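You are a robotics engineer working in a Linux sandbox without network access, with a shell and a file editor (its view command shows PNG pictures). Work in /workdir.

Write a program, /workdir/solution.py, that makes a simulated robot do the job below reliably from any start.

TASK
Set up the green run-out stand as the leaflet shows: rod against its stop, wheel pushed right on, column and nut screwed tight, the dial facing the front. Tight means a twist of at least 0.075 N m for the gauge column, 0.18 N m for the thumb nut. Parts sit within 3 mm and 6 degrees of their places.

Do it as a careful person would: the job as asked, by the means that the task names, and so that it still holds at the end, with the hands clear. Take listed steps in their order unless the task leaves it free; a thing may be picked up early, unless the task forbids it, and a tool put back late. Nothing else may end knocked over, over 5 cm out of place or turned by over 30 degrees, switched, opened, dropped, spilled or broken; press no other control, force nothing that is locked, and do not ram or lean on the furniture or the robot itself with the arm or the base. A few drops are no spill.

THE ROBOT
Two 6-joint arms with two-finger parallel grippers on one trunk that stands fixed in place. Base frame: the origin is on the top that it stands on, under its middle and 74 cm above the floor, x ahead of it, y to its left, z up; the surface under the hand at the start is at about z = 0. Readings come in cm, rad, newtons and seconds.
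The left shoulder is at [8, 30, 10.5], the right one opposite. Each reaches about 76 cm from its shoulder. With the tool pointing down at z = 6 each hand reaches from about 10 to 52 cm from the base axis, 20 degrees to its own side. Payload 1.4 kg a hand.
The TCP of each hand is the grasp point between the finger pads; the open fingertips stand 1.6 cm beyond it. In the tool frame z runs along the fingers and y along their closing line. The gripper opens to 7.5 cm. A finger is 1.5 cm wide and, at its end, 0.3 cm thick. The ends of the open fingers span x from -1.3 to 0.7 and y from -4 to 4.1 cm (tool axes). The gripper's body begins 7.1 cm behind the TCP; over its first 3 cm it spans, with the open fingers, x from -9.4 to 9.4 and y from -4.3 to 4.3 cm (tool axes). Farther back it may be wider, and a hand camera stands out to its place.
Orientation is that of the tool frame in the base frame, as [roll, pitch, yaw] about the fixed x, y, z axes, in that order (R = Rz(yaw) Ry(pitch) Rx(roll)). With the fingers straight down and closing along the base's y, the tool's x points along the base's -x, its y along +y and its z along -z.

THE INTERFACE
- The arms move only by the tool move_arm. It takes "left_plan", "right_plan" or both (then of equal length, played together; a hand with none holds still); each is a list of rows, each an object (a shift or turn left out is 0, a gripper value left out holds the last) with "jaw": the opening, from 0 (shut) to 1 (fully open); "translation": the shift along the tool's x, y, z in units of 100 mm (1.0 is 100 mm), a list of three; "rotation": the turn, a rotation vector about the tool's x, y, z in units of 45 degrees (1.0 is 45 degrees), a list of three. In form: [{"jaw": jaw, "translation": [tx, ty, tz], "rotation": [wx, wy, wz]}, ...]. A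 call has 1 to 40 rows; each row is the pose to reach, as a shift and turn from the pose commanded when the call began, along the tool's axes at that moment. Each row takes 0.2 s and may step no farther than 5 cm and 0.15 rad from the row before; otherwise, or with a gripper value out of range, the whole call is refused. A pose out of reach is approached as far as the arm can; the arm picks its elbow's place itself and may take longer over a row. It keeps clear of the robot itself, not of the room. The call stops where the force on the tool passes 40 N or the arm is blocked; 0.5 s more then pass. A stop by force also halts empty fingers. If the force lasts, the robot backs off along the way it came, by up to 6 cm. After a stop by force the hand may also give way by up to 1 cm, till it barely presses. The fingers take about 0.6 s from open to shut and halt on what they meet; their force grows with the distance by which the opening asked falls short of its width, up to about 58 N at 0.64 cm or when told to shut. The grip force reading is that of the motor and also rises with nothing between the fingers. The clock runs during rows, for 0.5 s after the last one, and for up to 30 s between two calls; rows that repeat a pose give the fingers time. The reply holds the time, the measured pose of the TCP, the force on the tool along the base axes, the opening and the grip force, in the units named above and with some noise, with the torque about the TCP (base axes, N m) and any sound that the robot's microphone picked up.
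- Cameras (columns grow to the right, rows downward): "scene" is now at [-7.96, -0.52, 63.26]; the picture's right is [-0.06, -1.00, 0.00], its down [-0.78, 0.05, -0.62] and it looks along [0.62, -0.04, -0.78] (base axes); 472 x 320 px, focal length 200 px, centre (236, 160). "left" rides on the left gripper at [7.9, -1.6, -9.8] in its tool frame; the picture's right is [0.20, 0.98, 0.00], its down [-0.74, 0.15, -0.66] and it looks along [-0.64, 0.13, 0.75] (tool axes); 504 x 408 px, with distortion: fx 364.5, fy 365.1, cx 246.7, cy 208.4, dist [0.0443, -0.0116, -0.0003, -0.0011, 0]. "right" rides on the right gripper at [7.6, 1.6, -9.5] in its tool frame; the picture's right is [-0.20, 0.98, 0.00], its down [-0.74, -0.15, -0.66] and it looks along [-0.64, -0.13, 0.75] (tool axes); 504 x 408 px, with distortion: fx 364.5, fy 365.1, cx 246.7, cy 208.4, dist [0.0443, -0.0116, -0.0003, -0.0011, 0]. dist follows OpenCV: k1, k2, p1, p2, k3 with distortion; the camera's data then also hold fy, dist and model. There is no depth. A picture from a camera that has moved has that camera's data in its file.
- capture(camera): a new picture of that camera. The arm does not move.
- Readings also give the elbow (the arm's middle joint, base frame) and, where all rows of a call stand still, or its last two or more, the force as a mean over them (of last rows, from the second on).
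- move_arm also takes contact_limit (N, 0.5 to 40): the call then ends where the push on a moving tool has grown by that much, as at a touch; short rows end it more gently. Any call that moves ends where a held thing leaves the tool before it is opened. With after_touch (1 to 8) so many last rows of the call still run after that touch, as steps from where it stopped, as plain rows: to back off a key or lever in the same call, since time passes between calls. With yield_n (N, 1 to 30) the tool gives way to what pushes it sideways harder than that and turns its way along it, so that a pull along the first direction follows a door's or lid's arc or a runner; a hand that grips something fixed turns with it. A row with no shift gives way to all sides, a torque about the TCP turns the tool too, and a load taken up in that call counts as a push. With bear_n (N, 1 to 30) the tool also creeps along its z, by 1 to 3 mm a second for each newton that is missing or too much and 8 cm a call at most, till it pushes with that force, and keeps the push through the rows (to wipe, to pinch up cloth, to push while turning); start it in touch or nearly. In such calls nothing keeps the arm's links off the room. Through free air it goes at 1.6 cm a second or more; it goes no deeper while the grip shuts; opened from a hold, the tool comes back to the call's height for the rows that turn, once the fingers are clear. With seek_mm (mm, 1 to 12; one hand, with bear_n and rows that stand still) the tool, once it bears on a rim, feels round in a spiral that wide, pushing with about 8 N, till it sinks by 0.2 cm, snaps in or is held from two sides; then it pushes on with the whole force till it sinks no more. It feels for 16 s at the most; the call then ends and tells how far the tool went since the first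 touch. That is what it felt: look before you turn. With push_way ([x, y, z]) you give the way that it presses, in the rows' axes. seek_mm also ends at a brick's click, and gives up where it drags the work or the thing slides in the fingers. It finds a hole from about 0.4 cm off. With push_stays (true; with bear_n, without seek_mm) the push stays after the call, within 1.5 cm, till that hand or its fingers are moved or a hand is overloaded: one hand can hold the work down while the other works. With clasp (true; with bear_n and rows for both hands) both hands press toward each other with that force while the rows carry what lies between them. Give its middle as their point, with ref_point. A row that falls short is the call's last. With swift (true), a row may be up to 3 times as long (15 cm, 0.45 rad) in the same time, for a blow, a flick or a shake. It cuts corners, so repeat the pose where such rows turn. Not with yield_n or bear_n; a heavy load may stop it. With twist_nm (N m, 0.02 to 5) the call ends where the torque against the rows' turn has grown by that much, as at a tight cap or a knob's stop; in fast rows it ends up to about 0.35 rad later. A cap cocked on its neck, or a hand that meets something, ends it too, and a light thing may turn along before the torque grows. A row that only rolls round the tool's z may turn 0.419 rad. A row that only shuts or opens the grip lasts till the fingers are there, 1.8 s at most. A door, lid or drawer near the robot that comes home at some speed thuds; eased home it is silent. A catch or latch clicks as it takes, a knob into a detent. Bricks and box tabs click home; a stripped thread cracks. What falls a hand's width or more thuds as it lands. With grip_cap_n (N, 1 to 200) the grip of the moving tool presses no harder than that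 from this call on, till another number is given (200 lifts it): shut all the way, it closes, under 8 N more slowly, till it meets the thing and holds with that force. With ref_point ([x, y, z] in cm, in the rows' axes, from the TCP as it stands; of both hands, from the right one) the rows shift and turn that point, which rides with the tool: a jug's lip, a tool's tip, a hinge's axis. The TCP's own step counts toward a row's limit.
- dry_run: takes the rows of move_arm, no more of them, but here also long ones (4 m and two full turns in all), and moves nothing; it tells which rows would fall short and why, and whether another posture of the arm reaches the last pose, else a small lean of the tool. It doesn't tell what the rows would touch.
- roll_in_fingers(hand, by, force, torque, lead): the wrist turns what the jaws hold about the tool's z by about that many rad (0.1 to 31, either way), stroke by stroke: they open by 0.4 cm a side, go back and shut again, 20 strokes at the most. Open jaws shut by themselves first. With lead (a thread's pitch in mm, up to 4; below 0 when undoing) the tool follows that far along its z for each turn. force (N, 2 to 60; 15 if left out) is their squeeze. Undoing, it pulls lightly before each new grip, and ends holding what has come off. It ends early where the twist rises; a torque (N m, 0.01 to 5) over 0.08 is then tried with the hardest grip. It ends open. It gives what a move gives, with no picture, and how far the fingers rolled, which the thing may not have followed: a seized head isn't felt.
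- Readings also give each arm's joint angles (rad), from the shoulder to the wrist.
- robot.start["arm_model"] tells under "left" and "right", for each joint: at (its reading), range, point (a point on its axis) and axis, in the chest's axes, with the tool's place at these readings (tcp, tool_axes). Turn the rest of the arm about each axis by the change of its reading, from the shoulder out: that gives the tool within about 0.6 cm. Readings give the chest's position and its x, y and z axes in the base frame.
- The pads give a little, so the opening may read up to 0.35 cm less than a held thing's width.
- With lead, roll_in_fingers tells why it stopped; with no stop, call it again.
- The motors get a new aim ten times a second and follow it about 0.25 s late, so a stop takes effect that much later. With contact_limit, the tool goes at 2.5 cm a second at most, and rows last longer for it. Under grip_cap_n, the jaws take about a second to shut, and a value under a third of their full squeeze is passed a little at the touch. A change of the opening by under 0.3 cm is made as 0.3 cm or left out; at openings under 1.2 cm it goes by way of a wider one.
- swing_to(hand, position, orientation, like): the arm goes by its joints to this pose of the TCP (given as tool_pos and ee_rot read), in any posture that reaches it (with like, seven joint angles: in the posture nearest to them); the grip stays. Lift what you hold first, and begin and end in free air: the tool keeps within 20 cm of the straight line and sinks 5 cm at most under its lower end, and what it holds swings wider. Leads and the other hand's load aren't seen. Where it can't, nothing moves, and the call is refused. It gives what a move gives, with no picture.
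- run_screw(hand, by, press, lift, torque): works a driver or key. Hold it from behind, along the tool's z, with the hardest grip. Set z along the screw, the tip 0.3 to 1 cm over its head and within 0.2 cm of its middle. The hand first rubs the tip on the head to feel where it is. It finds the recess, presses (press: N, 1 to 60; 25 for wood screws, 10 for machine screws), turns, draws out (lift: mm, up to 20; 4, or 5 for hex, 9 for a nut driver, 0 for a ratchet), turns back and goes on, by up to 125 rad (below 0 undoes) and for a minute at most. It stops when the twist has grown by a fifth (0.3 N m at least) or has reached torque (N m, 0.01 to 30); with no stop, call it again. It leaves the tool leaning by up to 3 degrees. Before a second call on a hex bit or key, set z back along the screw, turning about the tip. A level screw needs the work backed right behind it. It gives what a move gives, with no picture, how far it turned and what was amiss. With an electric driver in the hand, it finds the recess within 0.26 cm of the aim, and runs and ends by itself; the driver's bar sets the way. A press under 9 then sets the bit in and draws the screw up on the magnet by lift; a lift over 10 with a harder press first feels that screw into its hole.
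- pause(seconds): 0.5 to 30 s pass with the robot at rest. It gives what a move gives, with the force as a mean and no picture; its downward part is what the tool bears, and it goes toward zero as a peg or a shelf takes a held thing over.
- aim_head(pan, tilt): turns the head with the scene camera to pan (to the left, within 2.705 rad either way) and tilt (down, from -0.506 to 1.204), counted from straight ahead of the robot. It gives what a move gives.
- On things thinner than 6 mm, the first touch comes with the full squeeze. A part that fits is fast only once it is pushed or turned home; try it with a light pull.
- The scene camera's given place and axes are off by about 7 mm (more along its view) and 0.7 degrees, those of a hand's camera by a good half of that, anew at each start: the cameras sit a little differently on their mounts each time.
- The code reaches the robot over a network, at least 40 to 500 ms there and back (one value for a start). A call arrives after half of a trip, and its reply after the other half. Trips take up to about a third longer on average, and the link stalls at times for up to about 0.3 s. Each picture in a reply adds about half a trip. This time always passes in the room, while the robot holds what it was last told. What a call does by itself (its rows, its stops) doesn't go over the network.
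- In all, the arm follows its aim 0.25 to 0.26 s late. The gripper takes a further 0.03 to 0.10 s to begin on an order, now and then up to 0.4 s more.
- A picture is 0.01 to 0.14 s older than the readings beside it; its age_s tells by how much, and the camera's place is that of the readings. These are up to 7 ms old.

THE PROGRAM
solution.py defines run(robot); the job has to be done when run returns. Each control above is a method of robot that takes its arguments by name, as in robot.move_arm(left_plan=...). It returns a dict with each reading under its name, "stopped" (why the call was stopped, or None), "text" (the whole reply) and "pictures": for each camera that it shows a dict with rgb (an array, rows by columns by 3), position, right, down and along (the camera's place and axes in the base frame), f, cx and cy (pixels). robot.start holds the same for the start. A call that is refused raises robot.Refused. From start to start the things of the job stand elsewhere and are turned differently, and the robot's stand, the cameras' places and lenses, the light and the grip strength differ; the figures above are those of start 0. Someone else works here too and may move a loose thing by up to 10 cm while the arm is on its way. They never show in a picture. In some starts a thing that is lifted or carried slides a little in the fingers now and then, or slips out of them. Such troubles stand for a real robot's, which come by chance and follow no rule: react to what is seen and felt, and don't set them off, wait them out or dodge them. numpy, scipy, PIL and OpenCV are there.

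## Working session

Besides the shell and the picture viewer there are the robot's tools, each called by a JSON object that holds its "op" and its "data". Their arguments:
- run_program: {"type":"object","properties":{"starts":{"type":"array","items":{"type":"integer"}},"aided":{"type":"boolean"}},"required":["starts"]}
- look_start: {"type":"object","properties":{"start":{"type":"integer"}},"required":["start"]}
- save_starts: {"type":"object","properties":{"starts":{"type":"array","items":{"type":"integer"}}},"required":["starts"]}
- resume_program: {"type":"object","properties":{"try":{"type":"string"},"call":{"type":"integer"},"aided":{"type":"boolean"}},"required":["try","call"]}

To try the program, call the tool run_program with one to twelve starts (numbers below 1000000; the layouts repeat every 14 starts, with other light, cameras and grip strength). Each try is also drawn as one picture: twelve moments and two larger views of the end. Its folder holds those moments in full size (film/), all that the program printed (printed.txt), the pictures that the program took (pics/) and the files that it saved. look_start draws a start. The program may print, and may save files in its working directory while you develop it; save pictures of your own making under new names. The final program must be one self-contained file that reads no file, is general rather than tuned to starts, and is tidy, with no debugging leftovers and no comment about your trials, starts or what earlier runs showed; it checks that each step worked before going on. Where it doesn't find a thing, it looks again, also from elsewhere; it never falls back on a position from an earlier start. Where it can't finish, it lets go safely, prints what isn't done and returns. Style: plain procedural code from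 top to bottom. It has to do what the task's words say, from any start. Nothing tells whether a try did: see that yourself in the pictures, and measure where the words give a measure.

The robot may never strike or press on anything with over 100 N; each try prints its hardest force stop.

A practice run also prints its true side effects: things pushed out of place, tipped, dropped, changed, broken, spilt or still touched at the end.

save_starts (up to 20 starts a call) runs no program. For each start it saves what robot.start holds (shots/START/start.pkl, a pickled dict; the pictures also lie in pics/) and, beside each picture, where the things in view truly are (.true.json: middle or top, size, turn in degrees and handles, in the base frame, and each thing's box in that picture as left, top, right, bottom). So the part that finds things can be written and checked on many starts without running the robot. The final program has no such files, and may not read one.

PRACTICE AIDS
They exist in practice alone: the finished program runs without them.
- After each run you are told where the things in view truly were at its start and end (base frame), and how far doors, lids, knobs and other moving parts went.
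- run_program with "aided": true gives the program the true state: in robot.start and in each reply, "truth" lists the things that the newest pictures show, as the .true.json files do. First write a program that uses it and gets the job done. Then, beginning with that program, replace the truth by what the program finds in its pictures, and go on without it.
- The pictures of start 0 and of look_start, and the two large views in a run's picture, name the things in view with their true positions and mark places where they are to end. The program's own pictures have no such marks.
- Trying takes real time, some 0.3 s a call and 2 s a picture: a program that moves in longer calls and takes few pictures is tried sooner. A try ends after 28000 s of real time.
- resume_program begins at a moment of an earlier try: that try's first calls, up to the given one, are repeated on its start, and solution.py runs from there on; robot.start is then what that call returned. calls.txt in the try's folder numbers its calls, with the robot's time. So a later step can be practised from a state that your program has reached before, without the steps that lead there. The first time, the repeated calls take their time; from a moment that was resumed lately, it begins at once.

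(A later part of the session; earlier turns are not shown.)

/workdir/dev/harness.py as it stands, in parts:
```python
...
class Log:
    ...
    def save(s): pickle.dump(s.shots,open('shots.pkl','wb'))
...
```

View /workdir/tmp/a.png

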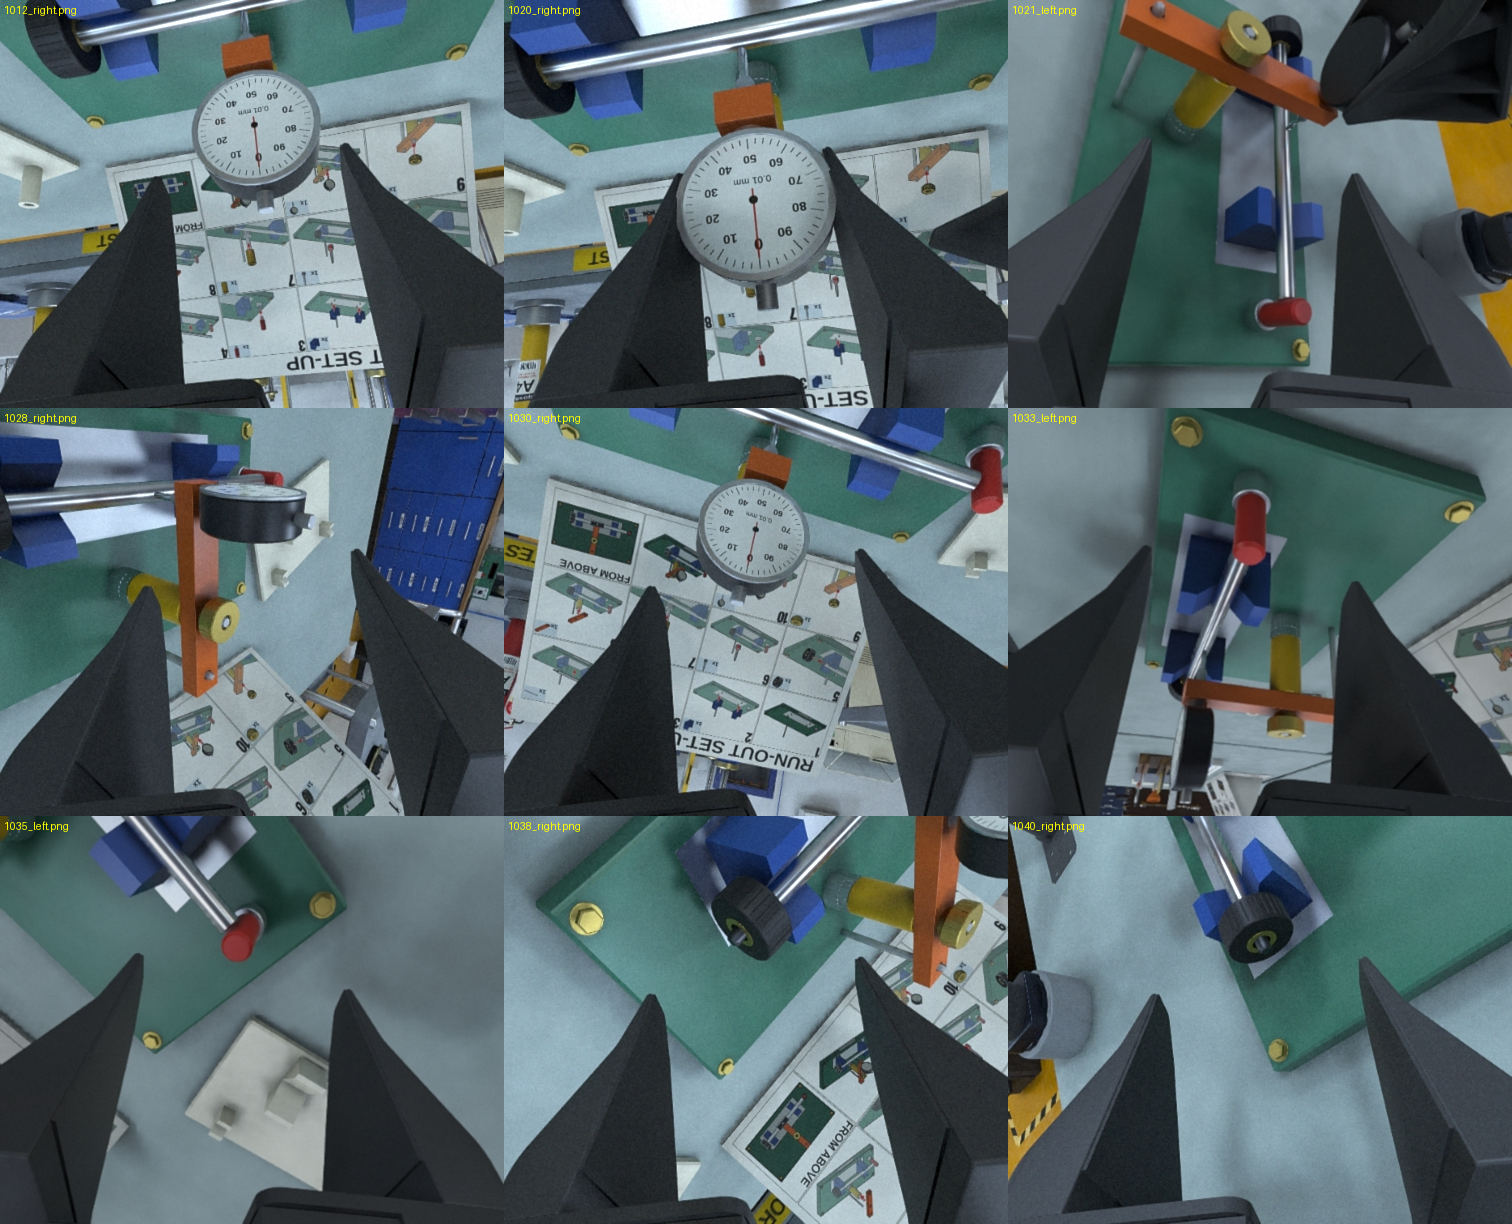

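```bash
cd /workdir && cat src/s9_main.py
```

```text
# ---------------------------------------------------------------- the job

PATIENCE = 5000  # seconds after which no more moves are begun


def survey():
    """Calibrate the arms and find everything on the table."""
    shots = find_stand()
    for hand in SIDE:
        learn_arm(hand, shots)
        sweep(hand, shots, table_points(), 10)
        park(hand)
    for attempt in range(2):
        for name in FIXTURES + ("vee", "second vee", "stop", "wheel", "rod", "sleeve", "nut", "dial", "arm", "column"):
            if name not in WHERE:
                score, pose = detect(name, shots)
                DEV.say("found", name, score, pose is not None and untwist(pose))  #dev
                if score > 0.55 * KIND[name]["sure"]:
                    WHERE[name] = pose
        if "leaflet" in WHERE:
            WHERE.pop("unknown", None)
        if attempt or all(name in WHERE for name in FIXTURES + tuple(PART)):
            break
        more = []
        for hand in SIDE:
            sweep(hand, more, table_points(), 10)
            park(hand)
        shots += more
    DEV.keep("survey", shots=shots)  #dev


def loose(but):
    return [name for name in PART if name in WHERE and name not in DONE and name != but]


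def touches(name, poses, other, margin):
    """Whether a part at any of some poses comes within a margin of another thing."""
    return gaps(solids(KIND[other]["form"], WHERE[other]), apply(poses, KIND[name]["hull"]), 0).min() < margin


def lying_on(name):
    """The loose parts that a part would run into if it were lifted."""
    lifted = at(0, 0, np.linspace(1, LIFT[2], 6)) @ WHERE[name]
    return [other for other in loose(name) if touches(name, lifted, other, 0)
            and marks(other)[:, 2].mean() > marks(name)[:, 2].mean()]


def in_the_way(name):
    """The loose parts that lie on the stand, or where a part has to pass to its seat."""
    goal, way = goal_of(name)
    passing = at(*np.outer(np.linspace(0, PART[name]["depth"] + 2, 5), way).T) @ goal
    return [other for other in loose(name) if touches(name, passing, other, 1)
            or (touches(other, WHERE[other], "stand", 0.3) and marks(other)[:, 2].mean() > PLATE)]


def shut_in(name):
    """Whether a loose part can be taken now, but not once the parts before it are in place."""
    now, order = dict(WHERE), list(PART)
    for earlier in order[:order.index(name)]:
        WHERE[earlier] = goal_of(earlier)[0]
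    later = min(pick_options(hand, name, order[order.index(name):])[0].min() for hand in SIDE)
    WHERE.clear()
    WHERE.update(now)
    return later == np.inf and min(pick_options(hand, name, order)[0].min() for hand in SIDE) < np.inf


def in_place(name):
    """Whether a part was last seen in its place; the wheel's is on a rod that is against the stop."""
    goal = PART["rod"]["seat"] @ PART[name]["seat"] if name == "wheel" else goal_of(name)[0]
    shift, angle = misfit(name, WHERE[name], goal)
    DEV.say("in place?", name, shift, angle)  #dev
    return shift < 0.24 and angle < 0.08 and (name in TIGHT or not PART[name]["screwed"])


def check_stop():
    """See that the stop has withstood the pushes on the rod; else put it back, and the rod if that was in place."""
    look("stop")
    if not in_place("stop"):
        print("The stop has left its socket.")
        again = ["stop"] + ["rod"] * ("rod" in DONE)
        DONE[:] = [name for name in DONE if name not in again]
        for name in again:
            move(name)


def install(hand, name):
    """Put a held part in its place, screw or turn it as need be and let go of it."""
    insert(hand, name)
    if PART[name]["screwed"]:
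        screw(hand, name)
    if name == "dial":
        swivel(hand)
    release(hand)
    if name in ("rod", "wheel"):
        check_stop()


def move(name, aside=False, waiting=()):
    """Bring a part to its place, or just aside, after whatever hinders that; the waiting parts stay."""
    DONE[:] = [other for other in DONE if other != name]
    for _ in range(5 if aside else 12):
        if LINK["time"] > PATIENCE:
            break
        try:
            look(name)
            if not aside and in_place(name):
                DONE.append(name)
                return
            hindering = [] if engaged(name) else lying_on(name) + ([] if aside else in_the_way(name))
            sliding = aside and name == "rod" and engaged(name)
            step = plan(name, aside and not sliding)
            DEV.say("plan", name, aside, hindering, step["cost"], step["hand"], untwist(step["tool"]), step["place"] is not None and untwist(step["place"]))  #dev
            if step["cost"] == np.inf and not hindering:
                hindering = [other for other in loose(name) if touches(name, WHERE[name], other, 2.9)
                             and plan(name, aside, (other,))["cost"] < np.inf]
            hindering = [other for other in hindering if other not in waiting]
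            if hindering:
                move(hindering[0], True, (name, *waiting))
                continue
            if step["cost"] == np.inf:
                raise Trouble(f"no hand can get at the {name}")
            pick(name, step)
            if step["place"] is not None:
                put_down(step["hand"], name, step["place"])
            elif sliding:
                draw_back(step["hand"])
            else:
                install(step["hand"], name)
            if aside:
                return
        except Trouble as trouble:
            print(f"Trying again: {trouble}.")
            DEV.say("trouble", trouble)  #dev
            for hand in SIDE:
                let_go(hand)
    raise Trouble(f"the {name} could not be moved where it should go")


def assemble():
    for name in PART:
        if name in WHERE and name not in DONE and shut_in(name):
            try:
                move(name, True)
            except Trouble as trouble:
                print(f"Going on, though {trouble}.")
    for name in PART:
        if name not in DONE:
            move(name)
            for arm in ARM.values():
                arm["failed"] = []
            DEV.keep(name)  #dev
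    check_stop()
    move("wheel")


def run(robot):
    robot = DEV.start(robot, globals())  #dev
    begin(robot)
    try:
        survey()
        assemble()
        print("The stand is set up.")
    except Trouble as trouble:
        print(f"Stopped, as {trouble}. Not done: {', '.join(name for name in PART if name not in DONE)}.")
    for hand in SIDE:
        try:
            let_go(hand)
            park(hand)
        except Trouble as trouble:
            print(f"The {hand} arm stays where it is, as {trouble}.")
```

```bash
cd /workdir && cat src/s8b_handle.py
```

```text
# ---------------------------------------------------------------- looking at parts

CAMERA_SPREAD = np.array([0.3, 0.3, 0.3, 0.006, 0.006, 0.006])  # how far a camera may be from where the joints put it


def marks(name, pose=None):
    """A few points on a thing."""
    hull = KIND[name]["hull"]
    return apply(WHERE[name] if pose is None else pose, hull[::len(hull) // 40 + 1])


def insight(shot, name):
    """The share of a part that a shot shows, and the information that it gives on its pose against the stand."""
    bodies, seen, centre = screens(shot, (name,)), inv(shot["camera"]), at(*marks(name).mean(0))
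    noise = np.eye(6) / 100
    for each, known in ((name, 0.001), ("stand", 4)):
        points, pixels, normals = outline(shot, KIND[each]["form"], seen @ WHERE[each], bodies)
        moved = project(shot, apply(seen @ centre @ twist(1e-4 * np.eye(6)) @ inv(centre) @ WHERE[each], points))
        rows = ((moved - pixels) * normals).sum(2) / 1e-4 * CAMERA_SPREAD[:, None]
        noise = noise + np.linalg.inv(rows @ rows.T / 9 + known * np.eye(6))
    return in_sight(shot, marks(name), bodies).mean(), np.linalg.inv(noise)


def face(hand, name, shots, near, steep=0.5, lowest=11.5):
    """Take a camera to where it adds most to what some shots tell of a part; whether it got there."""
    set_errors(hand, ARM[hand]["errors"])
    known, offers = np.eye(6) / 4 + sum(insight(shot, name)[1] for shot in shots), []
    near += 5 * (name == "rod")
    for far, askew in ((9, 0), (22, 0.2), (36, 0.4)):
        for q in viewpoints(hand, marks(name).mean(0), near, near + far, steep, lowest, OPEN, askew):
            share, information = insight(pretend(hand, q, ARM[hand]["shot"], OPEN), name)
            if share > 0.25:
                worth = np.linalg.slogdet(known + information)[1] / 2 + 3 * share
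                offers.append((worth - 0.12 * length(q - ARM[hand]["q"]), q))
        if len(offers) > 40:
            break
    return any(travel(hand, q, jaw=OPEN) for _, q in sorted(offers, key=lambda offer: -offer[0])[:5])


def anchor(shot, without=()):
    """Fix a shot's camera on the stand and the parts in place, as far as they show, and trim the arm to it."""
    seen = inv(shot["camera"])
    terms = [(shot, KIND[name]["form"], lambda x, pose=seen @ WHERE[name]: inv(twist(x)) @ pose, screens(shot, (name,)))
             for name in ["stand"] + DONE if name not in without]
    steps = np.r_[np.zeros((1, 6)), RANDOM.normal(0, 1, (700, 6)) * CAMERA_SPREAD]
    scores, counts = zip(*[agreement(shot, form, place(steps), bodies, 2) for _, form, place, bodies in terms])
    start = steps[(np.dot(counts, scores) - 0.3 * length(steps / CAMERA_SPREAD) ** 2).argmax()]
    x, _, good, counts = fit(terms, CAMERA_SPREAD / 2, (5, 4, 3, 2), start)
    DEV.say("anchor", shot["hand"], x, good, counts)  #dev
    if good.sum() > max(40, 0.55 * counts.sum()):
        shot["camera"] = shot["camera"] @ twist(x)
        ARM[shot["hand"]]["foot"] = shot["camera"] @ seen @ ARM[shot["hand"]]["foot"]
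    return shot


def close_shots(name, near):
    """Two shots of the place where a thing was last seen, by the nearer hand if it can."""
    shots = []
    for hand in sorted(SIDE, key=lambda hand: length(ARM[hand]["base"][:3, 3] - marks(name).mean(0))):
        if len(shots) < 2:
            park(OTHER[hand])
        while len(shots) < 2 and face(hand, name, shots, near):
            shots.append(anchor(snap(hand), (name,)))
    return shots


def recognise(name, shots):
    """The best fit of a part about where it was left, and how well its edges match. On its seat it may have slid."""
    views = best_views(name, shots, marks(name), 5)
    if not views:
        return 0, WHERE[name]
    if engaged(name, 1.0, 3.0):
        goal, way = goal_of(name)
        way, play = (-Y, 4) if name == "rod" else (way, PART[name]["depth"] + 2)
        slid = at(*np.outer(np.arange(0, play, 0.1), way).T) @ spun(name, goal, WHERE[name])
        likeliest = slid[match(name, views, slid, 1.5).argmax()]
        poses = [refine(name, views, pose, 0.15) for pose in (WHERE[name], likeliest)]
        pose = max(poses, key=lambda pose: match(name, views, pose[None], 0)[0])
        if name == "dial":
            turned = refine(name, views, pose @ turn(Z, np.pi), 0.15)
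            pose = max(pose, turned, key=lambda pose: likeness(name, views, pose))
    else:
        pose = identify(name, shots, [rested(name, WHERE[name], 0.2)])[1]
    return match(name, views, pose[None], 0)[0], pose


def follow(name, shots):
    """Notice in some shots, if they show it, that a loose part has been moved a little way."""
    points = marks(name)
    if any(covers(shot, points, screens(shot, (name,))).mean() > 0.7 for shot in shots):
        if recognise(name, shots)[0] < 0.4 * KIND[name]["sure"]:
            score, pose = detect(name, shots, points.mean(0)[:2], 12, 3)
            DEV.say("follow", name, score, pose is not None and untwist(pose))  #dev
            if score > 0.8 * KIND[name]["sure"]:
                WHERE[name] = pose


def look(name):
    """Find a part anew: where it was, else round there, else anywhere on the table."""
    enough = 0.72 * KIND[name]["sure"]
    for reach in (14, 25, 100, 100, 100):
        shots, score, pose, middle = [], 0, None, (0, 0)
        if name in WHERE:
            shots, middle = close_shots(name, 19), marks(name).mean(0)[:2]
            for other in loose(name):
                follow(other, shots)
            score, pose = recognise(name, shots)
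            DEV.say("look", name, score, untwist(pose), misfit(name, pose, WHERE[name]))  #dev
            if score > enough + 0.12:
                WHERE[name] = pose
                return
            shots += close_shots(name, 33) if reach > 14 else []
        if reach > 25 or name not in WHERE:
            reach = 100
            for hand in SIDE:
                park(OTHER[hand])
                sweep(hand, shots, table_points(), 12)
        other, found = detect(name, shots, middle, reach)
        DEV.say("search", name, reach, other, found is not None and untwist(found))  #dev
        if score > max(enough, other - 0.05):
            WHERE[name] = pose
            return
        if other > max(0.8 * enough, score + 0.05):
            WHERE[name] = found
    raise Trouble(f"the {name} is nowhere to be seen")


def slides(name, views, pose, grip):
    """The likeliest ways, each unlike the others, in which a part may have slid and tilted between the pads."""
    radius = length(apply(grip, KIND[name]["hull"])[:, ::2]).max()
    cells = 0.15 * np.r_[0:11, -10:0]
    steps = np.array([grid(cells, [0], cells, [0], [tilt], [0]) for tilt in np.arange(-7, 8) * min(0.07, 0.3 / radius)])
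    scores = np.concatenate([match(name, views, pose @ twist(some) @ grip, 3) for some in steps])
    steps = steps.reshape(-1, 6)
    sized = steps * (1, 1, 1, 0, radius / 1.5, 0)
    scores -= 0.03 * length(sized)
    for _ in range(5):
        best = scores.argmax()
        scores[length(sized - sized[best]) < 0.4] = -1
        near = twist(steps[best] + RANDOM.normal(0, 1, (500, 6)) * (0.1, 0.05, 0.1, 0.005, 0.15 / radius, 0.005)) @ grip
        yield near[match(name, views, pose @ near, 1.5).argmax()]


def measure(hand):
    """Find how a part sits in the fingers, with the other camera too if that watches; gives its likeness."""
    arm, name = ARM[hand], ARM[hand]["holds"]
    shots = [anchor(snap(each)) for each in [hand] + [OTHER[hand]] * arm["watched"]]
    views, pose, found = [(shot, screens(shot, (name,))) for shot in shots], tool(hand), []
    for grip in [arm["grip"], *slides(name, views, pose, arm["grip"])]:
        terms = [(shot, KIND[name]["form"], lambda x, seen=inv(shot["camera"]) @ pose: seen @ twist(x) @ grip, bodies)
                 for shot, bodies in views]
        spread = np.array([0.2, 0.05, 0.2, 0.01, 0.05, 0.01]) * (1 if arm["watched"] else 0.3)
        grip = twist(fit(terms, spread, (4, 3, 2, 2))[0]) @ grip
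        score, (shift, angle) = match(name, views, (pose @ grip)[None], 0)[0], misfit(name, grip, arm["grip"])
        found.append((score - (0.05 if arm["watched"] else 0.2) * (shift + 3 * angle), score, grip))
        DEV.say("measure", name, score, untwist(grip @ inv(arm["grip"])))  #dev
    _, score, arm["grip"] = max(found, key=lambda each: each[0])
    WHERE[name] = pose @ arm["grip"]
    DEV.say("held", name, untwist(WHERE[name]))  #dev
    return score


# ---------------------------------------------------------------- picking up and putting down

def go_to(hand, poses, jaw=None):
    """Take the tool to the first of some poses, with the other arm out of the way of them all."""
    set_errors(hand, ARM[hand]["errors"])
    ARM[hand]["booked"] = list(joints_for(hand, np.array(poses)))
    park(OTHER[hand])
    for _ in range(2):
        if travel(hand, ARM[hand]["booked"][0], jaw):
            return
        park(hand)
    raise Trouble(f"the {hand} arm finds no free way")


def shut(hand, name):
    """Shut the fingers and check that they hold the part."""
    arm = ARM[hand]
    set_jaw(hand, 0)
    DEV.say("gripped", name, arm["opening"], arm["width"])  #dev
    if abs(arm["opening"] - arm["width"] + 0.15) > 0.4:
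        raise Trouble(f"the fingers did not close on the {name}")
    arm["holds"] = name


def pick(name, step):
    """Take a part as planned and lift it, unless it is already on its pin."""
    hand, grip, width = step["hand"], PART[name]["grips"][step["grip"]], PART[name]["widths"][step["grip"]]
    arm, pose, lift = ARM[hand], step["tool"], not engaged(name)
    approach = inv(pose) @ likest(name, rested(name, WHERE[name]), pose @ grip)
    go_to(hand, [pose @ at(0, 0, -STAND_OFF), pose], min(width + SPARE, OPEN))
    shot = anchor(snap(hand), (name,))
    views, seen = [(shot, screens(shot, (name,)))], rested(name, WHERE[name], 0.2)
    if in_sight(shot, marks(name), views[0][1]).mean() > 0.2:
        seen = refine(name, views, seen, 0.2, level=True)
        score, (shift, angle) = match(name, views, seen[None], 0)[0], misfit(name, seen, WHERE[name])
        DEV.say("stand-off", name, score, shift, angle, untwist(seen))  #dev
        if score < 0.55 * KIND[name]["sure"] or shift > 0.9 or angle > 0.2:
            raise Trouble(f"the {name} is not where it was")
    WHERE[name] = likest(name, seen, pose @ approach)
    pose = WHERE[name] @ inv(approach)
    arm.update(width=width, source=WHERE[name], close=True, watched=False)
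    settle(hand, pose @ at(0, 0, -2.8), 0.15)
    settle(hand, pose, 0.1, 0.7)
    shut(hand, name)
    arm["grip"] = twist(untwist(inv(tool(hand)) @ pose) * (1, 0, 1, 0, 1, 0)) @ grip
    WHERE[name] = tool(hand) @ arm["grip"]
    if lift:
        settle(hand, at(*LIFT) @ pose, 0.6, 0.7)


def release(hand):
    """Open the fingers and draw them back."""
    arm = ARM[hand]
    pose = tool(hand)
    drive(hand, list(np.linspace(arm["aim"], arm["q"], 6)[1:]), pressing=True)
    arm["holds"] = None
    set_jaw(hand, min(arm["width"] + SPARE, OPEN))
    arm["aim"] = arm["q"]
    arm.update(booked=[], close=False)
    glide(hand, pose @ at(0, 0, -STAND_OFF), 0.7)


def held(hand):
    return ARM[hand]["grip"][None], np.array([ARM[hand]["width"]])


def hover(hand, name):
    """Hold a part just off its seat and measure it there with both cameras; gives its pose when seated."""
    arm, (goal, way) = ARM[hand], goal_of(name)
    if engaged(name):
        goal = spun(name, goal, WHERE[name])
    else:
        costs, (pose,) = seat_options(hand, name, np.zeros(1), held(hand))
        if costs[0] == np.inf:
            raise Trouble(f"the {name} cannot be put in place as it is held")
        goal = spun(name, goal, pose @ arm["grip"])
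        go_to(hand, [at(*way * (PART[name]["depth"] + 1.5)) @ pose, pose, pose @ at(0, 0, -STAND_OFF)])
    shots = [pretend(hand, arm["q"], arm["shot"])]
    arm["watched"] = face(OTHER[hand], name, shots, 17, 0.25, 7)
    if measure(hand) < 0.5 * KIND[name]["sure"]:
        raise Trouble(f"the {name} has shifted in the fingers")
    return goal


def height_of(hand, goal, way):
    return (WHERE[ARM[hand]["holds"]] - goal)[:3, 3] @ way


def lower(hand, goal, way, depth):
    """Lower a held part on its way to a goal till it is stopped; gives the height at which that is.

    While the part is more than depth from the goal, what the joints lag is made up for.
    """
    arm = ARM[hand]
    seated, bias, waits = goal @ inv(arm["grip"]), np.zeros(6), 3
    asked = height = height_of(hand, goal, way)
    while asked > -0.7 and height - asked < 0.7:
        astray = length((WHERE[arm["holds"]] - goal)[:3, 3] - way * height)
        step = np.clip(abs(height - depth) / 2, 0.35, 1)
        if depth + 0.1 < height < depth + 0.55 and astray > 0.07 and waits:
            step, waits = 0.03, waits - 1
        heights = np.linspace(asked, asked - step, 4)[1:]
        drive(hand, list(joints_for(hand, at(*np.outer(heights, way).T) @ seated) + bias), pressing=True)
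        asked, height = heights[-1], height_of(hand, goal, way)
        DEV.say("lower", asked, height, WHERE[arm["holds"]][:3, 3] - goal[:3, 3], untwist(WHERE[arm["holds"]] @ inv(goal))[3:])  #dev
        if height > depth + 0.1:
            bias += 0.6 * (joints_for(hand, at(*way * height) @ seated) - arm["q"])
    return height


def press(hand, goal, way, least):
    """Slowly push a held part home, keeping it straight, with at least some force; gives its height.

    The force grows only while the part hardly moves.
    """
    arm, bias, force = ARM[hand], np.zeros(6), 0
    before = height = height_of(hand, goal, way)
    while (force < least and height > -0.5) or (height > 0.1 and force < 30):
        force += 1.5 + force / 6 if before - height < 0.25 else -force / 6
        q = joints_for(hand, at(*way * height) @ goal @ inv(arm["grip"]))
        bias += 0.5 * (q - arm["q"])
        aim = q + bias + strain(hand, q, WHERE[arm["holds"]][:3, 3], -way * force)
        lag = untwist(inv(tool(hand)) @ tool_at(hand, aim))
        if length(lag[:3]) > 6.5 or length(lag[3:]) > 0.27:
            break
        if drive(hand, list(np.linspace(arm["aim"], aim, 13)[1:]), pressing=True)["stopped"]:
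            break
        before, height = height, height_of(hand, goal, way)
        DEV.say("press", force, height, WHERE[arm["holds"]][:3, 3] - goal[:3, 3], untwist(WHERE[arm["holds"]] @ inv(goal))[3:], bias)  #dev
    return height


def insert(hand, name):
    """Put a held part on its seat, or on its thread. The rod is laid down short of its stop and then pushed."""
    arm, way, depth = ARM[hand], goal_of(name)[1], PART[name]["depth"]
    seat = hover(hand, name)
    goal = at(0, -0.55) @ seat if name == "rod" else seat
    for attempt in range(5):
        if attempt or not engaged(name):
            settle(hand, at(*way * (depth + 1.2)) @ goal @ inv(arm["grip"]), 0.15)
        if attempt:
            measure(hand)
        height = lower(hand, goal, way, depth)
        DEV.say("inserted", name, attempt, height)  #dev
        if height < depth - 0.4 and PART[name]["screwed"]:
            return
        if height < depth - 0.15 and not PART[name]["screwed"]:
            height = press(hand, goal, way, 7 if name == "wheel" else 0)
        if height < 0.2:
            if name == "rod":
                press(hand, seat, -Y, 2)
            return
    glide(hand, at(*way * (depth + 2)) @ goal @ inv(arm["grip"]), 0.7)
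    raise Trouble(f"the {name} does not go in")


def draw_back(hand):
    """Slide the held rod along its vees and leave it clear of the stop's socket."""
    start, loaded = WHERE["rod"], engaged("wheel")
    settle(hand, at(0, -2.2, 0.1) @ likest("rod", goal_of("rod")[0], start) @ inv(ARM[hand]["grip"]), 0.3, 0.3)
    if loaded:
        WHERE["wheel"] = WHERE["rod"] @ inv(start) @ WHERE["wheel"]
    release(hand)


def turning(hand, pose, angles):
    """The joint angles that turn a held part from a pose about the upright through its origin."""
    centre = at(*pose[:3, 3])
    return joints_for(hand, centre @ turn(Z, angles) @ inv(centre) @ pose @ inv(ARM[hand]["grip"]))


def stroke(hand, pose):
    """Clear the other arm away; gives how far a held part can then be turned from a pose, clockwise and back."""
    arm, angles = ARM[hand], np.arange(-100, 101) * 0.05
    postures = turning(hand, pose, angles)
    free = leeway(hand, postures) > 0.05
    arm["booked"] = list(postures[free][::10])
    park(OTHER[hand])
    free &= clearance(hand, postures, arm["width"] + 1, furniture((arm["holds"],))) > 0.05
    free[1:] &= abs(np.diff(postures, axis=0)).max(1) < 0.15
    return angles[100 - np.cumprod(free[99::-1]).sum()], angles[100 + np.cumprod(free[101:]).sum()]


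def swivel(hand):
    """Turn the dial in its hole towards the front, as far as this grip allows."""
    pose, wanted = spun("dial", goal_of("dial")[0], WHERE["dial"]), to_front()
    if abs(wanted[0]) > 0.02:
        possible = np.clip(wanted, *stroke(hand, pose))
        angle = possible[abs(wanted - possible).argmin()]
        DEV.say("swivel", wanted, angle)  #dev
        drive(hand, list(np.linspace(ARM[hand]["aim"], ARM[hand]["q"], 4)[1:]))
        drive(hand, turning(hand, pose, np.linspace(0, angle, int(abs(angle) / 0.08) + 2)[1:]), pressing=True)


def is_tight(twists, least):
    """Whether the last twists exceed those of the easy first turns by some least amount, beyond their scatter."""
    counts = np.arange(1, len(twists) + 1)
    grown = np.array(twists[::-1]) - min(np.median(twists[:45]), 0.09)
    return grown[:2].min() > 0.7 * least and (np.cumsum(grown) / counts > least + 0.07 / np.sqrt(counts))[1:].any()


def screw(hand, name):
    """Turn a held part that rests on its thread clockwise, stroke by stroke, till it stays hard to turn."""
    arm, goal = ARM[hand], likest(name, goal_of(name)[0], WHERE[name])
    height = height_of(hand, goal, Z)
    last, first = stroke(hand, at(0, 0, height) @ goal)
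    DEV.say("stroke", first, last)  #dev
    if first - last < 0.6:
        raise Trouble(f"there is no room to turn the {name}")
    angle, turned, twists, axis, least = 0, 0, [0.08] * 3, inv(tool(hand)) @ goal, PART[name]["screwed"]
    while not is_tight(twists, least):
        pose = at(0, 0, height) @ goal
        if angle - last < 0.1:
            back = turning(hand, pose, np.linspace(angle, first, 12))
            drive(hand, back[[0, 0]], pressing=True)
            arm["holds"] = None
            set_jaw(hand, arm["width"] + 1)
            arm["aim"] = arm["q"]
            drive(hand, back[1:])
            settle(hand, tool_at(hand, back[-1]), 0.12)
            shut(hand, name)
            angle, axis = first, inv(tool(hand)) @ goal
        step = min(0.15 if twists[-1] > 0.12 + least else max(0.3, 1.5 * height), angle - last)
        path = turning(hand, pose, np.linspace(angle, angle - step, 4)[1:])
        drive(hand, path + strain(hand, path[-1], pose[:3, 3], -2 * Z), pressing=True)
        angle, turned, height = angle - step, turned + step, max(height - step * PITCH / (2 * np.pi), 0)
        lag = untwist(tool(hand) @ inv(tool_at(hand, path[-1])))[5]
        twists.append((2 * STIFFNESS[5] * lag + arm["torque"][2]) / 3)
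        astray = length((tool(hand) @ axis - goal)[:2, 3])
        DEV.say("turn", turned, angle, "twist", twists[-1], twists[-1] - np.median(twists), lag, arm["torque"][2], "astray", astray, height, arm["opening"], [DEV.S["truth"].get(name, {}).get(k) for k in ("yaw", "foot_top_z")])  #dev
        if astray > 0.6 and max(twists[-4:]) - np.median(twists) > least:
            break  # it rolls in the fingers, so it is as tight as they can make it
        if astray > 0.6 or turned > 60:
            raise Trouble(f"the {name} does not get tight")
    TIGHT.append(name)


def put_down(hand, name, place):
    """Leave a held part on the table."""
    arm = ARM[hand]
    costs, tools = place_options(hand, name, place, np.zeros(1), held(hand))
    if costs[0] == np.inf:
        raise Trouble(f"the {name} cannot be put down as it is held")
    goal = tools[0] @ arm["grip"]
    go_to(hand, [at(0, 0, 2) @ tools[0], tools[0]])
    measure(hand)
    settle(hand, at(0, 0, 1.5) @ goal @ inv(arm["grip"]), 0.2)
    lower(hand, goal, Z, 0.3)
    release(hand)
    if misfit(name, goal, place)[1] > 0.1:
        WHERE[name] = place


def let_go(hand):
    """Free a hand after trouble. What it holds is left on its pin, on a free spot or where it came from."""
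    arm, name = ARM[hand], ARM[hand]["holds"]
    arm["failed"] += [tool_at(hand, q) for q in arm["booked"][:1]]
    places = free_places(name, 24) + [arm["source"]] if name and not engaged(name) else []
    for place in [at(0, 0, z) @ place for z in (0, 0.7, 1.5) for place in places]:
        try:
            if arm["holds"]:
                put_down(hand, name, place)
        except Trouble as trouble:
            DEV.say("let go", trouble)  #dev
            continue
    if arm["close"]:
        release(hand)
    arm["booked"] = []
```

```bash
cd /workdir && cat > tmp/sheet.py <<'EOF'
import sys, glob, os
from PIL import Image, ImageDraw
run=sys.argv[1]; a,b=int(sys.argv[2]),int(sys.argv[3]); sc=float(sys.argv[4]) if len(sys.argv)>4 else 0.5
out=sys.argv[5] if len(sys.argv)>5 else 'tmp/a.png'
num=lambda f:int(os.path.basename(f).split('_')[0])
fs=[f for f in sorted(glob.glob(f'runs/{run}/pics/*.png'), key=num) if a<=num(f)<=b]
W,H=int(504*sc),int(408*sc); cols=int(1520//W)
im=Image.new('RGB',(cols*W,((len(fs)+cols-1)//cols)*H))
for i,f in enumerate(fs):
    p=Image.open(f).convert('RGB').resize((W,H),Image.LANCZOS); d=ImageDraw.Draw(p); d.rectangle((0,0,70,14),fill=(0,0,0)); d.text((2,2),os.path.basename(f)[:-4],fill=(255,255,0))
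    im.paste(p,((i%cols)*W,(i//cols)*H))
im.save(out); print(len(fs))
EOF
ls runs/050_start100/pics/*.png | xargs -n1 basename | sort -n | tr '\n' ' '; python tmp/sheet.py 050_start100 140 420 0.5
```

```text
000_left.png 000_right.png 000_scene.png 007_left.png 010_left.png 012_left.png 016_right.png 018_right.png 021_right.png 026_left.png 030_left.png 033_left.png 036_left.png 038_left.png 041_left.png 044_left.png 046_left.png 049_left.png 051_left.png 054_left.png 056_left.png 059_left.png 061_left.png 064_left.png 067_left.png 069_left.png 072_left.png 074_left.png 077_left.png 079_left.png 083_right.png 086_right.png 088_right.png 091_right.png 093_right.png 095_right.png 098_right.png 100_right.png 103_right.png 105_right.png 107_right.png 110_right.png 112_right.png 116_left.png 118_left.png 120_left.png 128_left.png 129_right.png 147_left.png 149_left.png 152_left.png 154_left.png 156_left.png 167_left.png 168_right.png 186_left.png 188_left.png 191_right.png 193_right.png 196_right.png 206_right.png 223_left.png 225_left.png 227_left.png 229_left.png 233_left.png 242_left.png 243_right.png 264_left.png 266_left.png 268_left.png 270_left.png 272_left.png 274_left.png 277_left.png 285_left.png 286_right.png 310_left.png 312_left.png 314_left.png 316_left.png 318_left.png 320_left.png 322_left.png 324_left.png 328_right.png 330_right.png 333_left.png 344_left.png 357_left.png 359_left.png 361_left.png 369_left.png 370_right.png 469_left.png 471_left.png 474_right.png 477_right.png 479_right.png 488_right.png 489_left.png 520_left.png 522_left.png 525_right.png 527_right.png 530_right.png 544_right.png 546_right.png 548_right.png 550_right.png 552_right.png 560_right.png 573_right.png 575_right.png 577_right.png 586_right.png 587_left.png 608_left.png 610_left.png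 613_right.png 615_right.png 618_left.png 629_left.png 630_right.png 793_left.png 795_left.png 798_right.png 800_right.png 802_right.png 814_right.png 815_left.png 841_left.png 843_left.png 845_left.png 850_left.png 851_right.png 861_left.png 863_left.png 865_left.png 867_left.png 869_left.png 871_left.png 46
```

View /workdir/tmp/a.png

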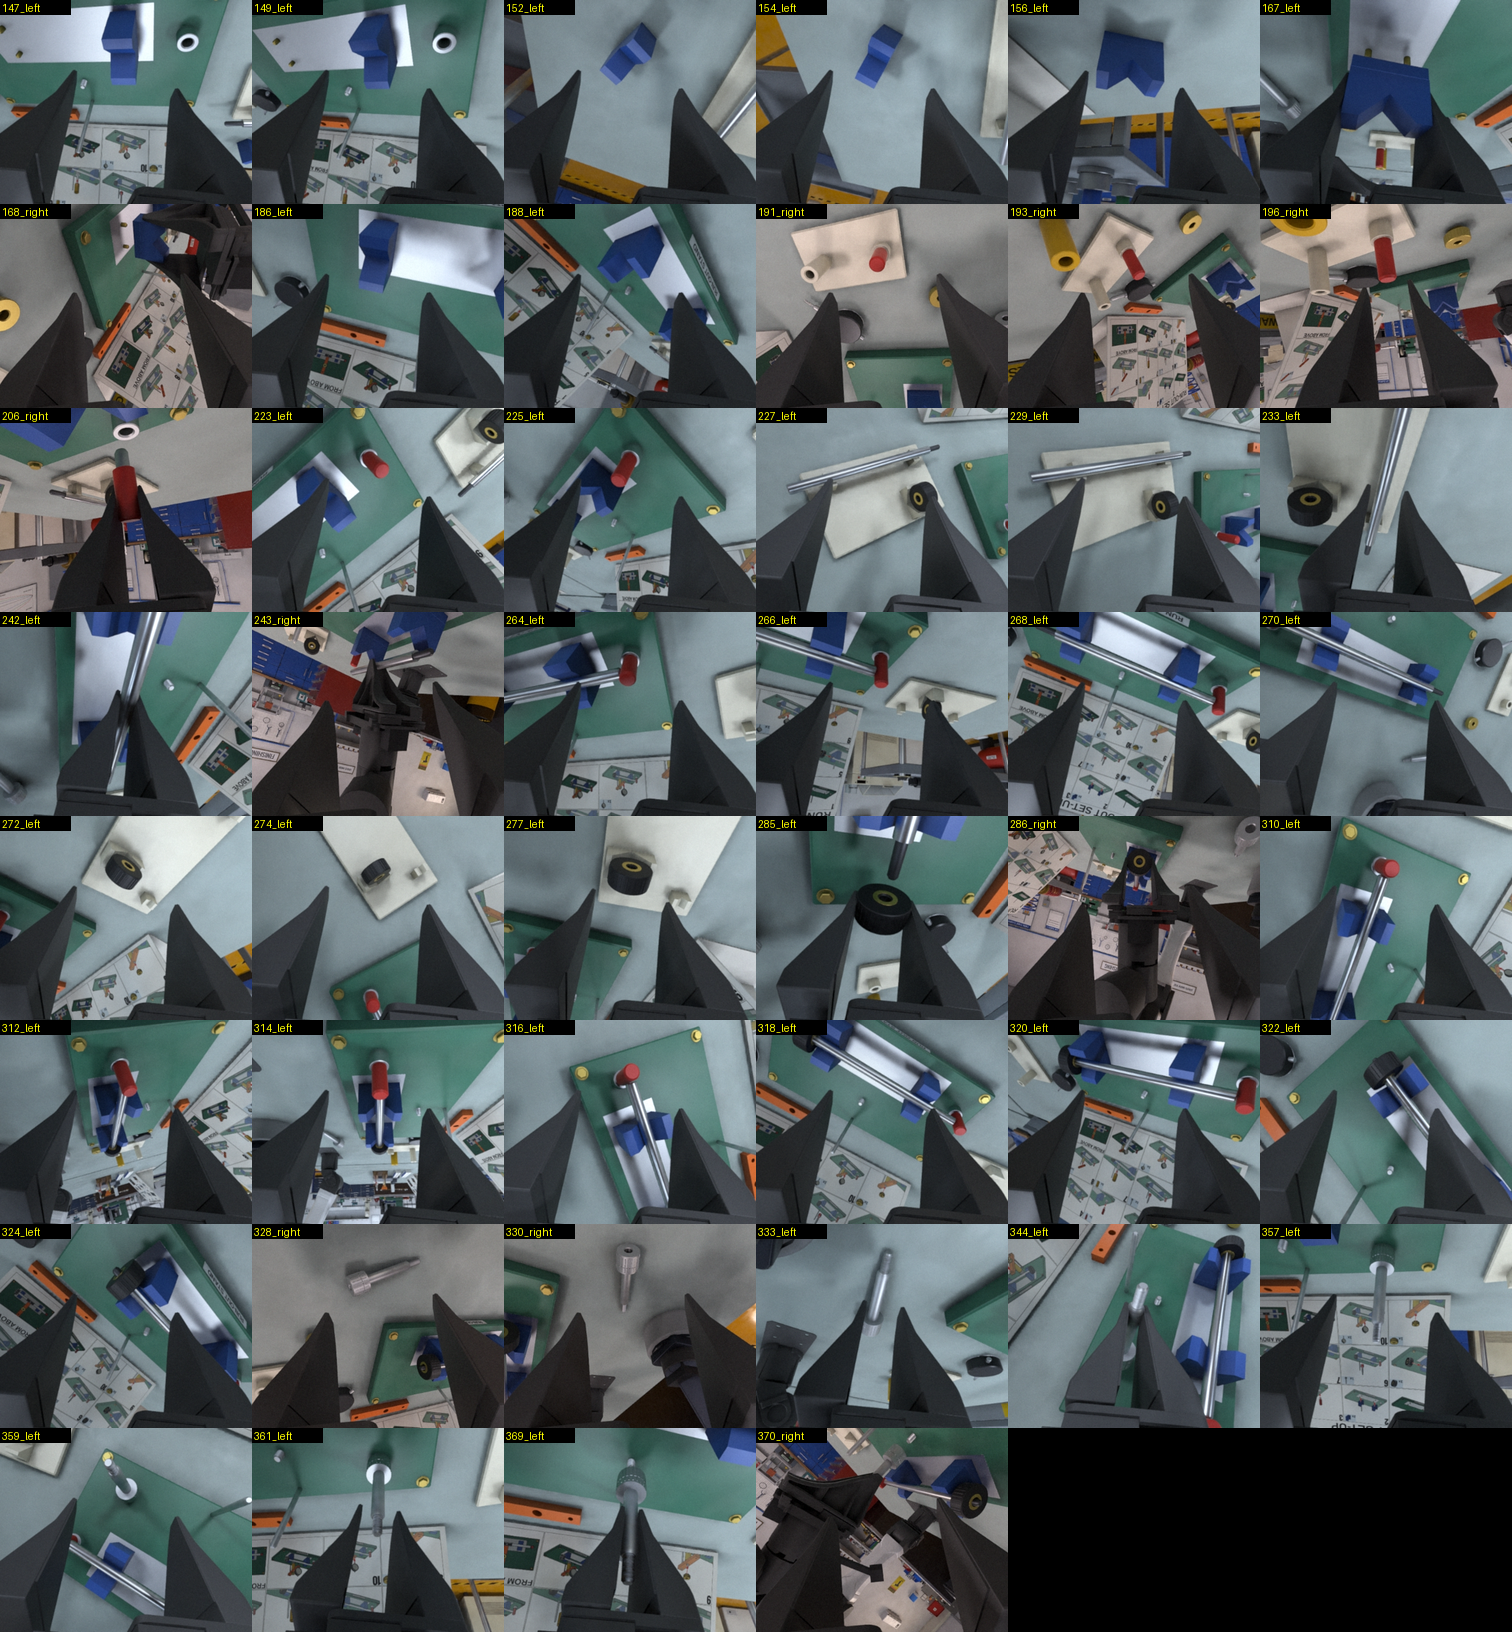

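```bash
cd /workdir && python tmp/sheet.py 050_start102 230 620 0.375 tmp/a.png; python tmp/sheet.py 050_start103 200 440 0.375 tmp/b.png
```

```text
94
43
```

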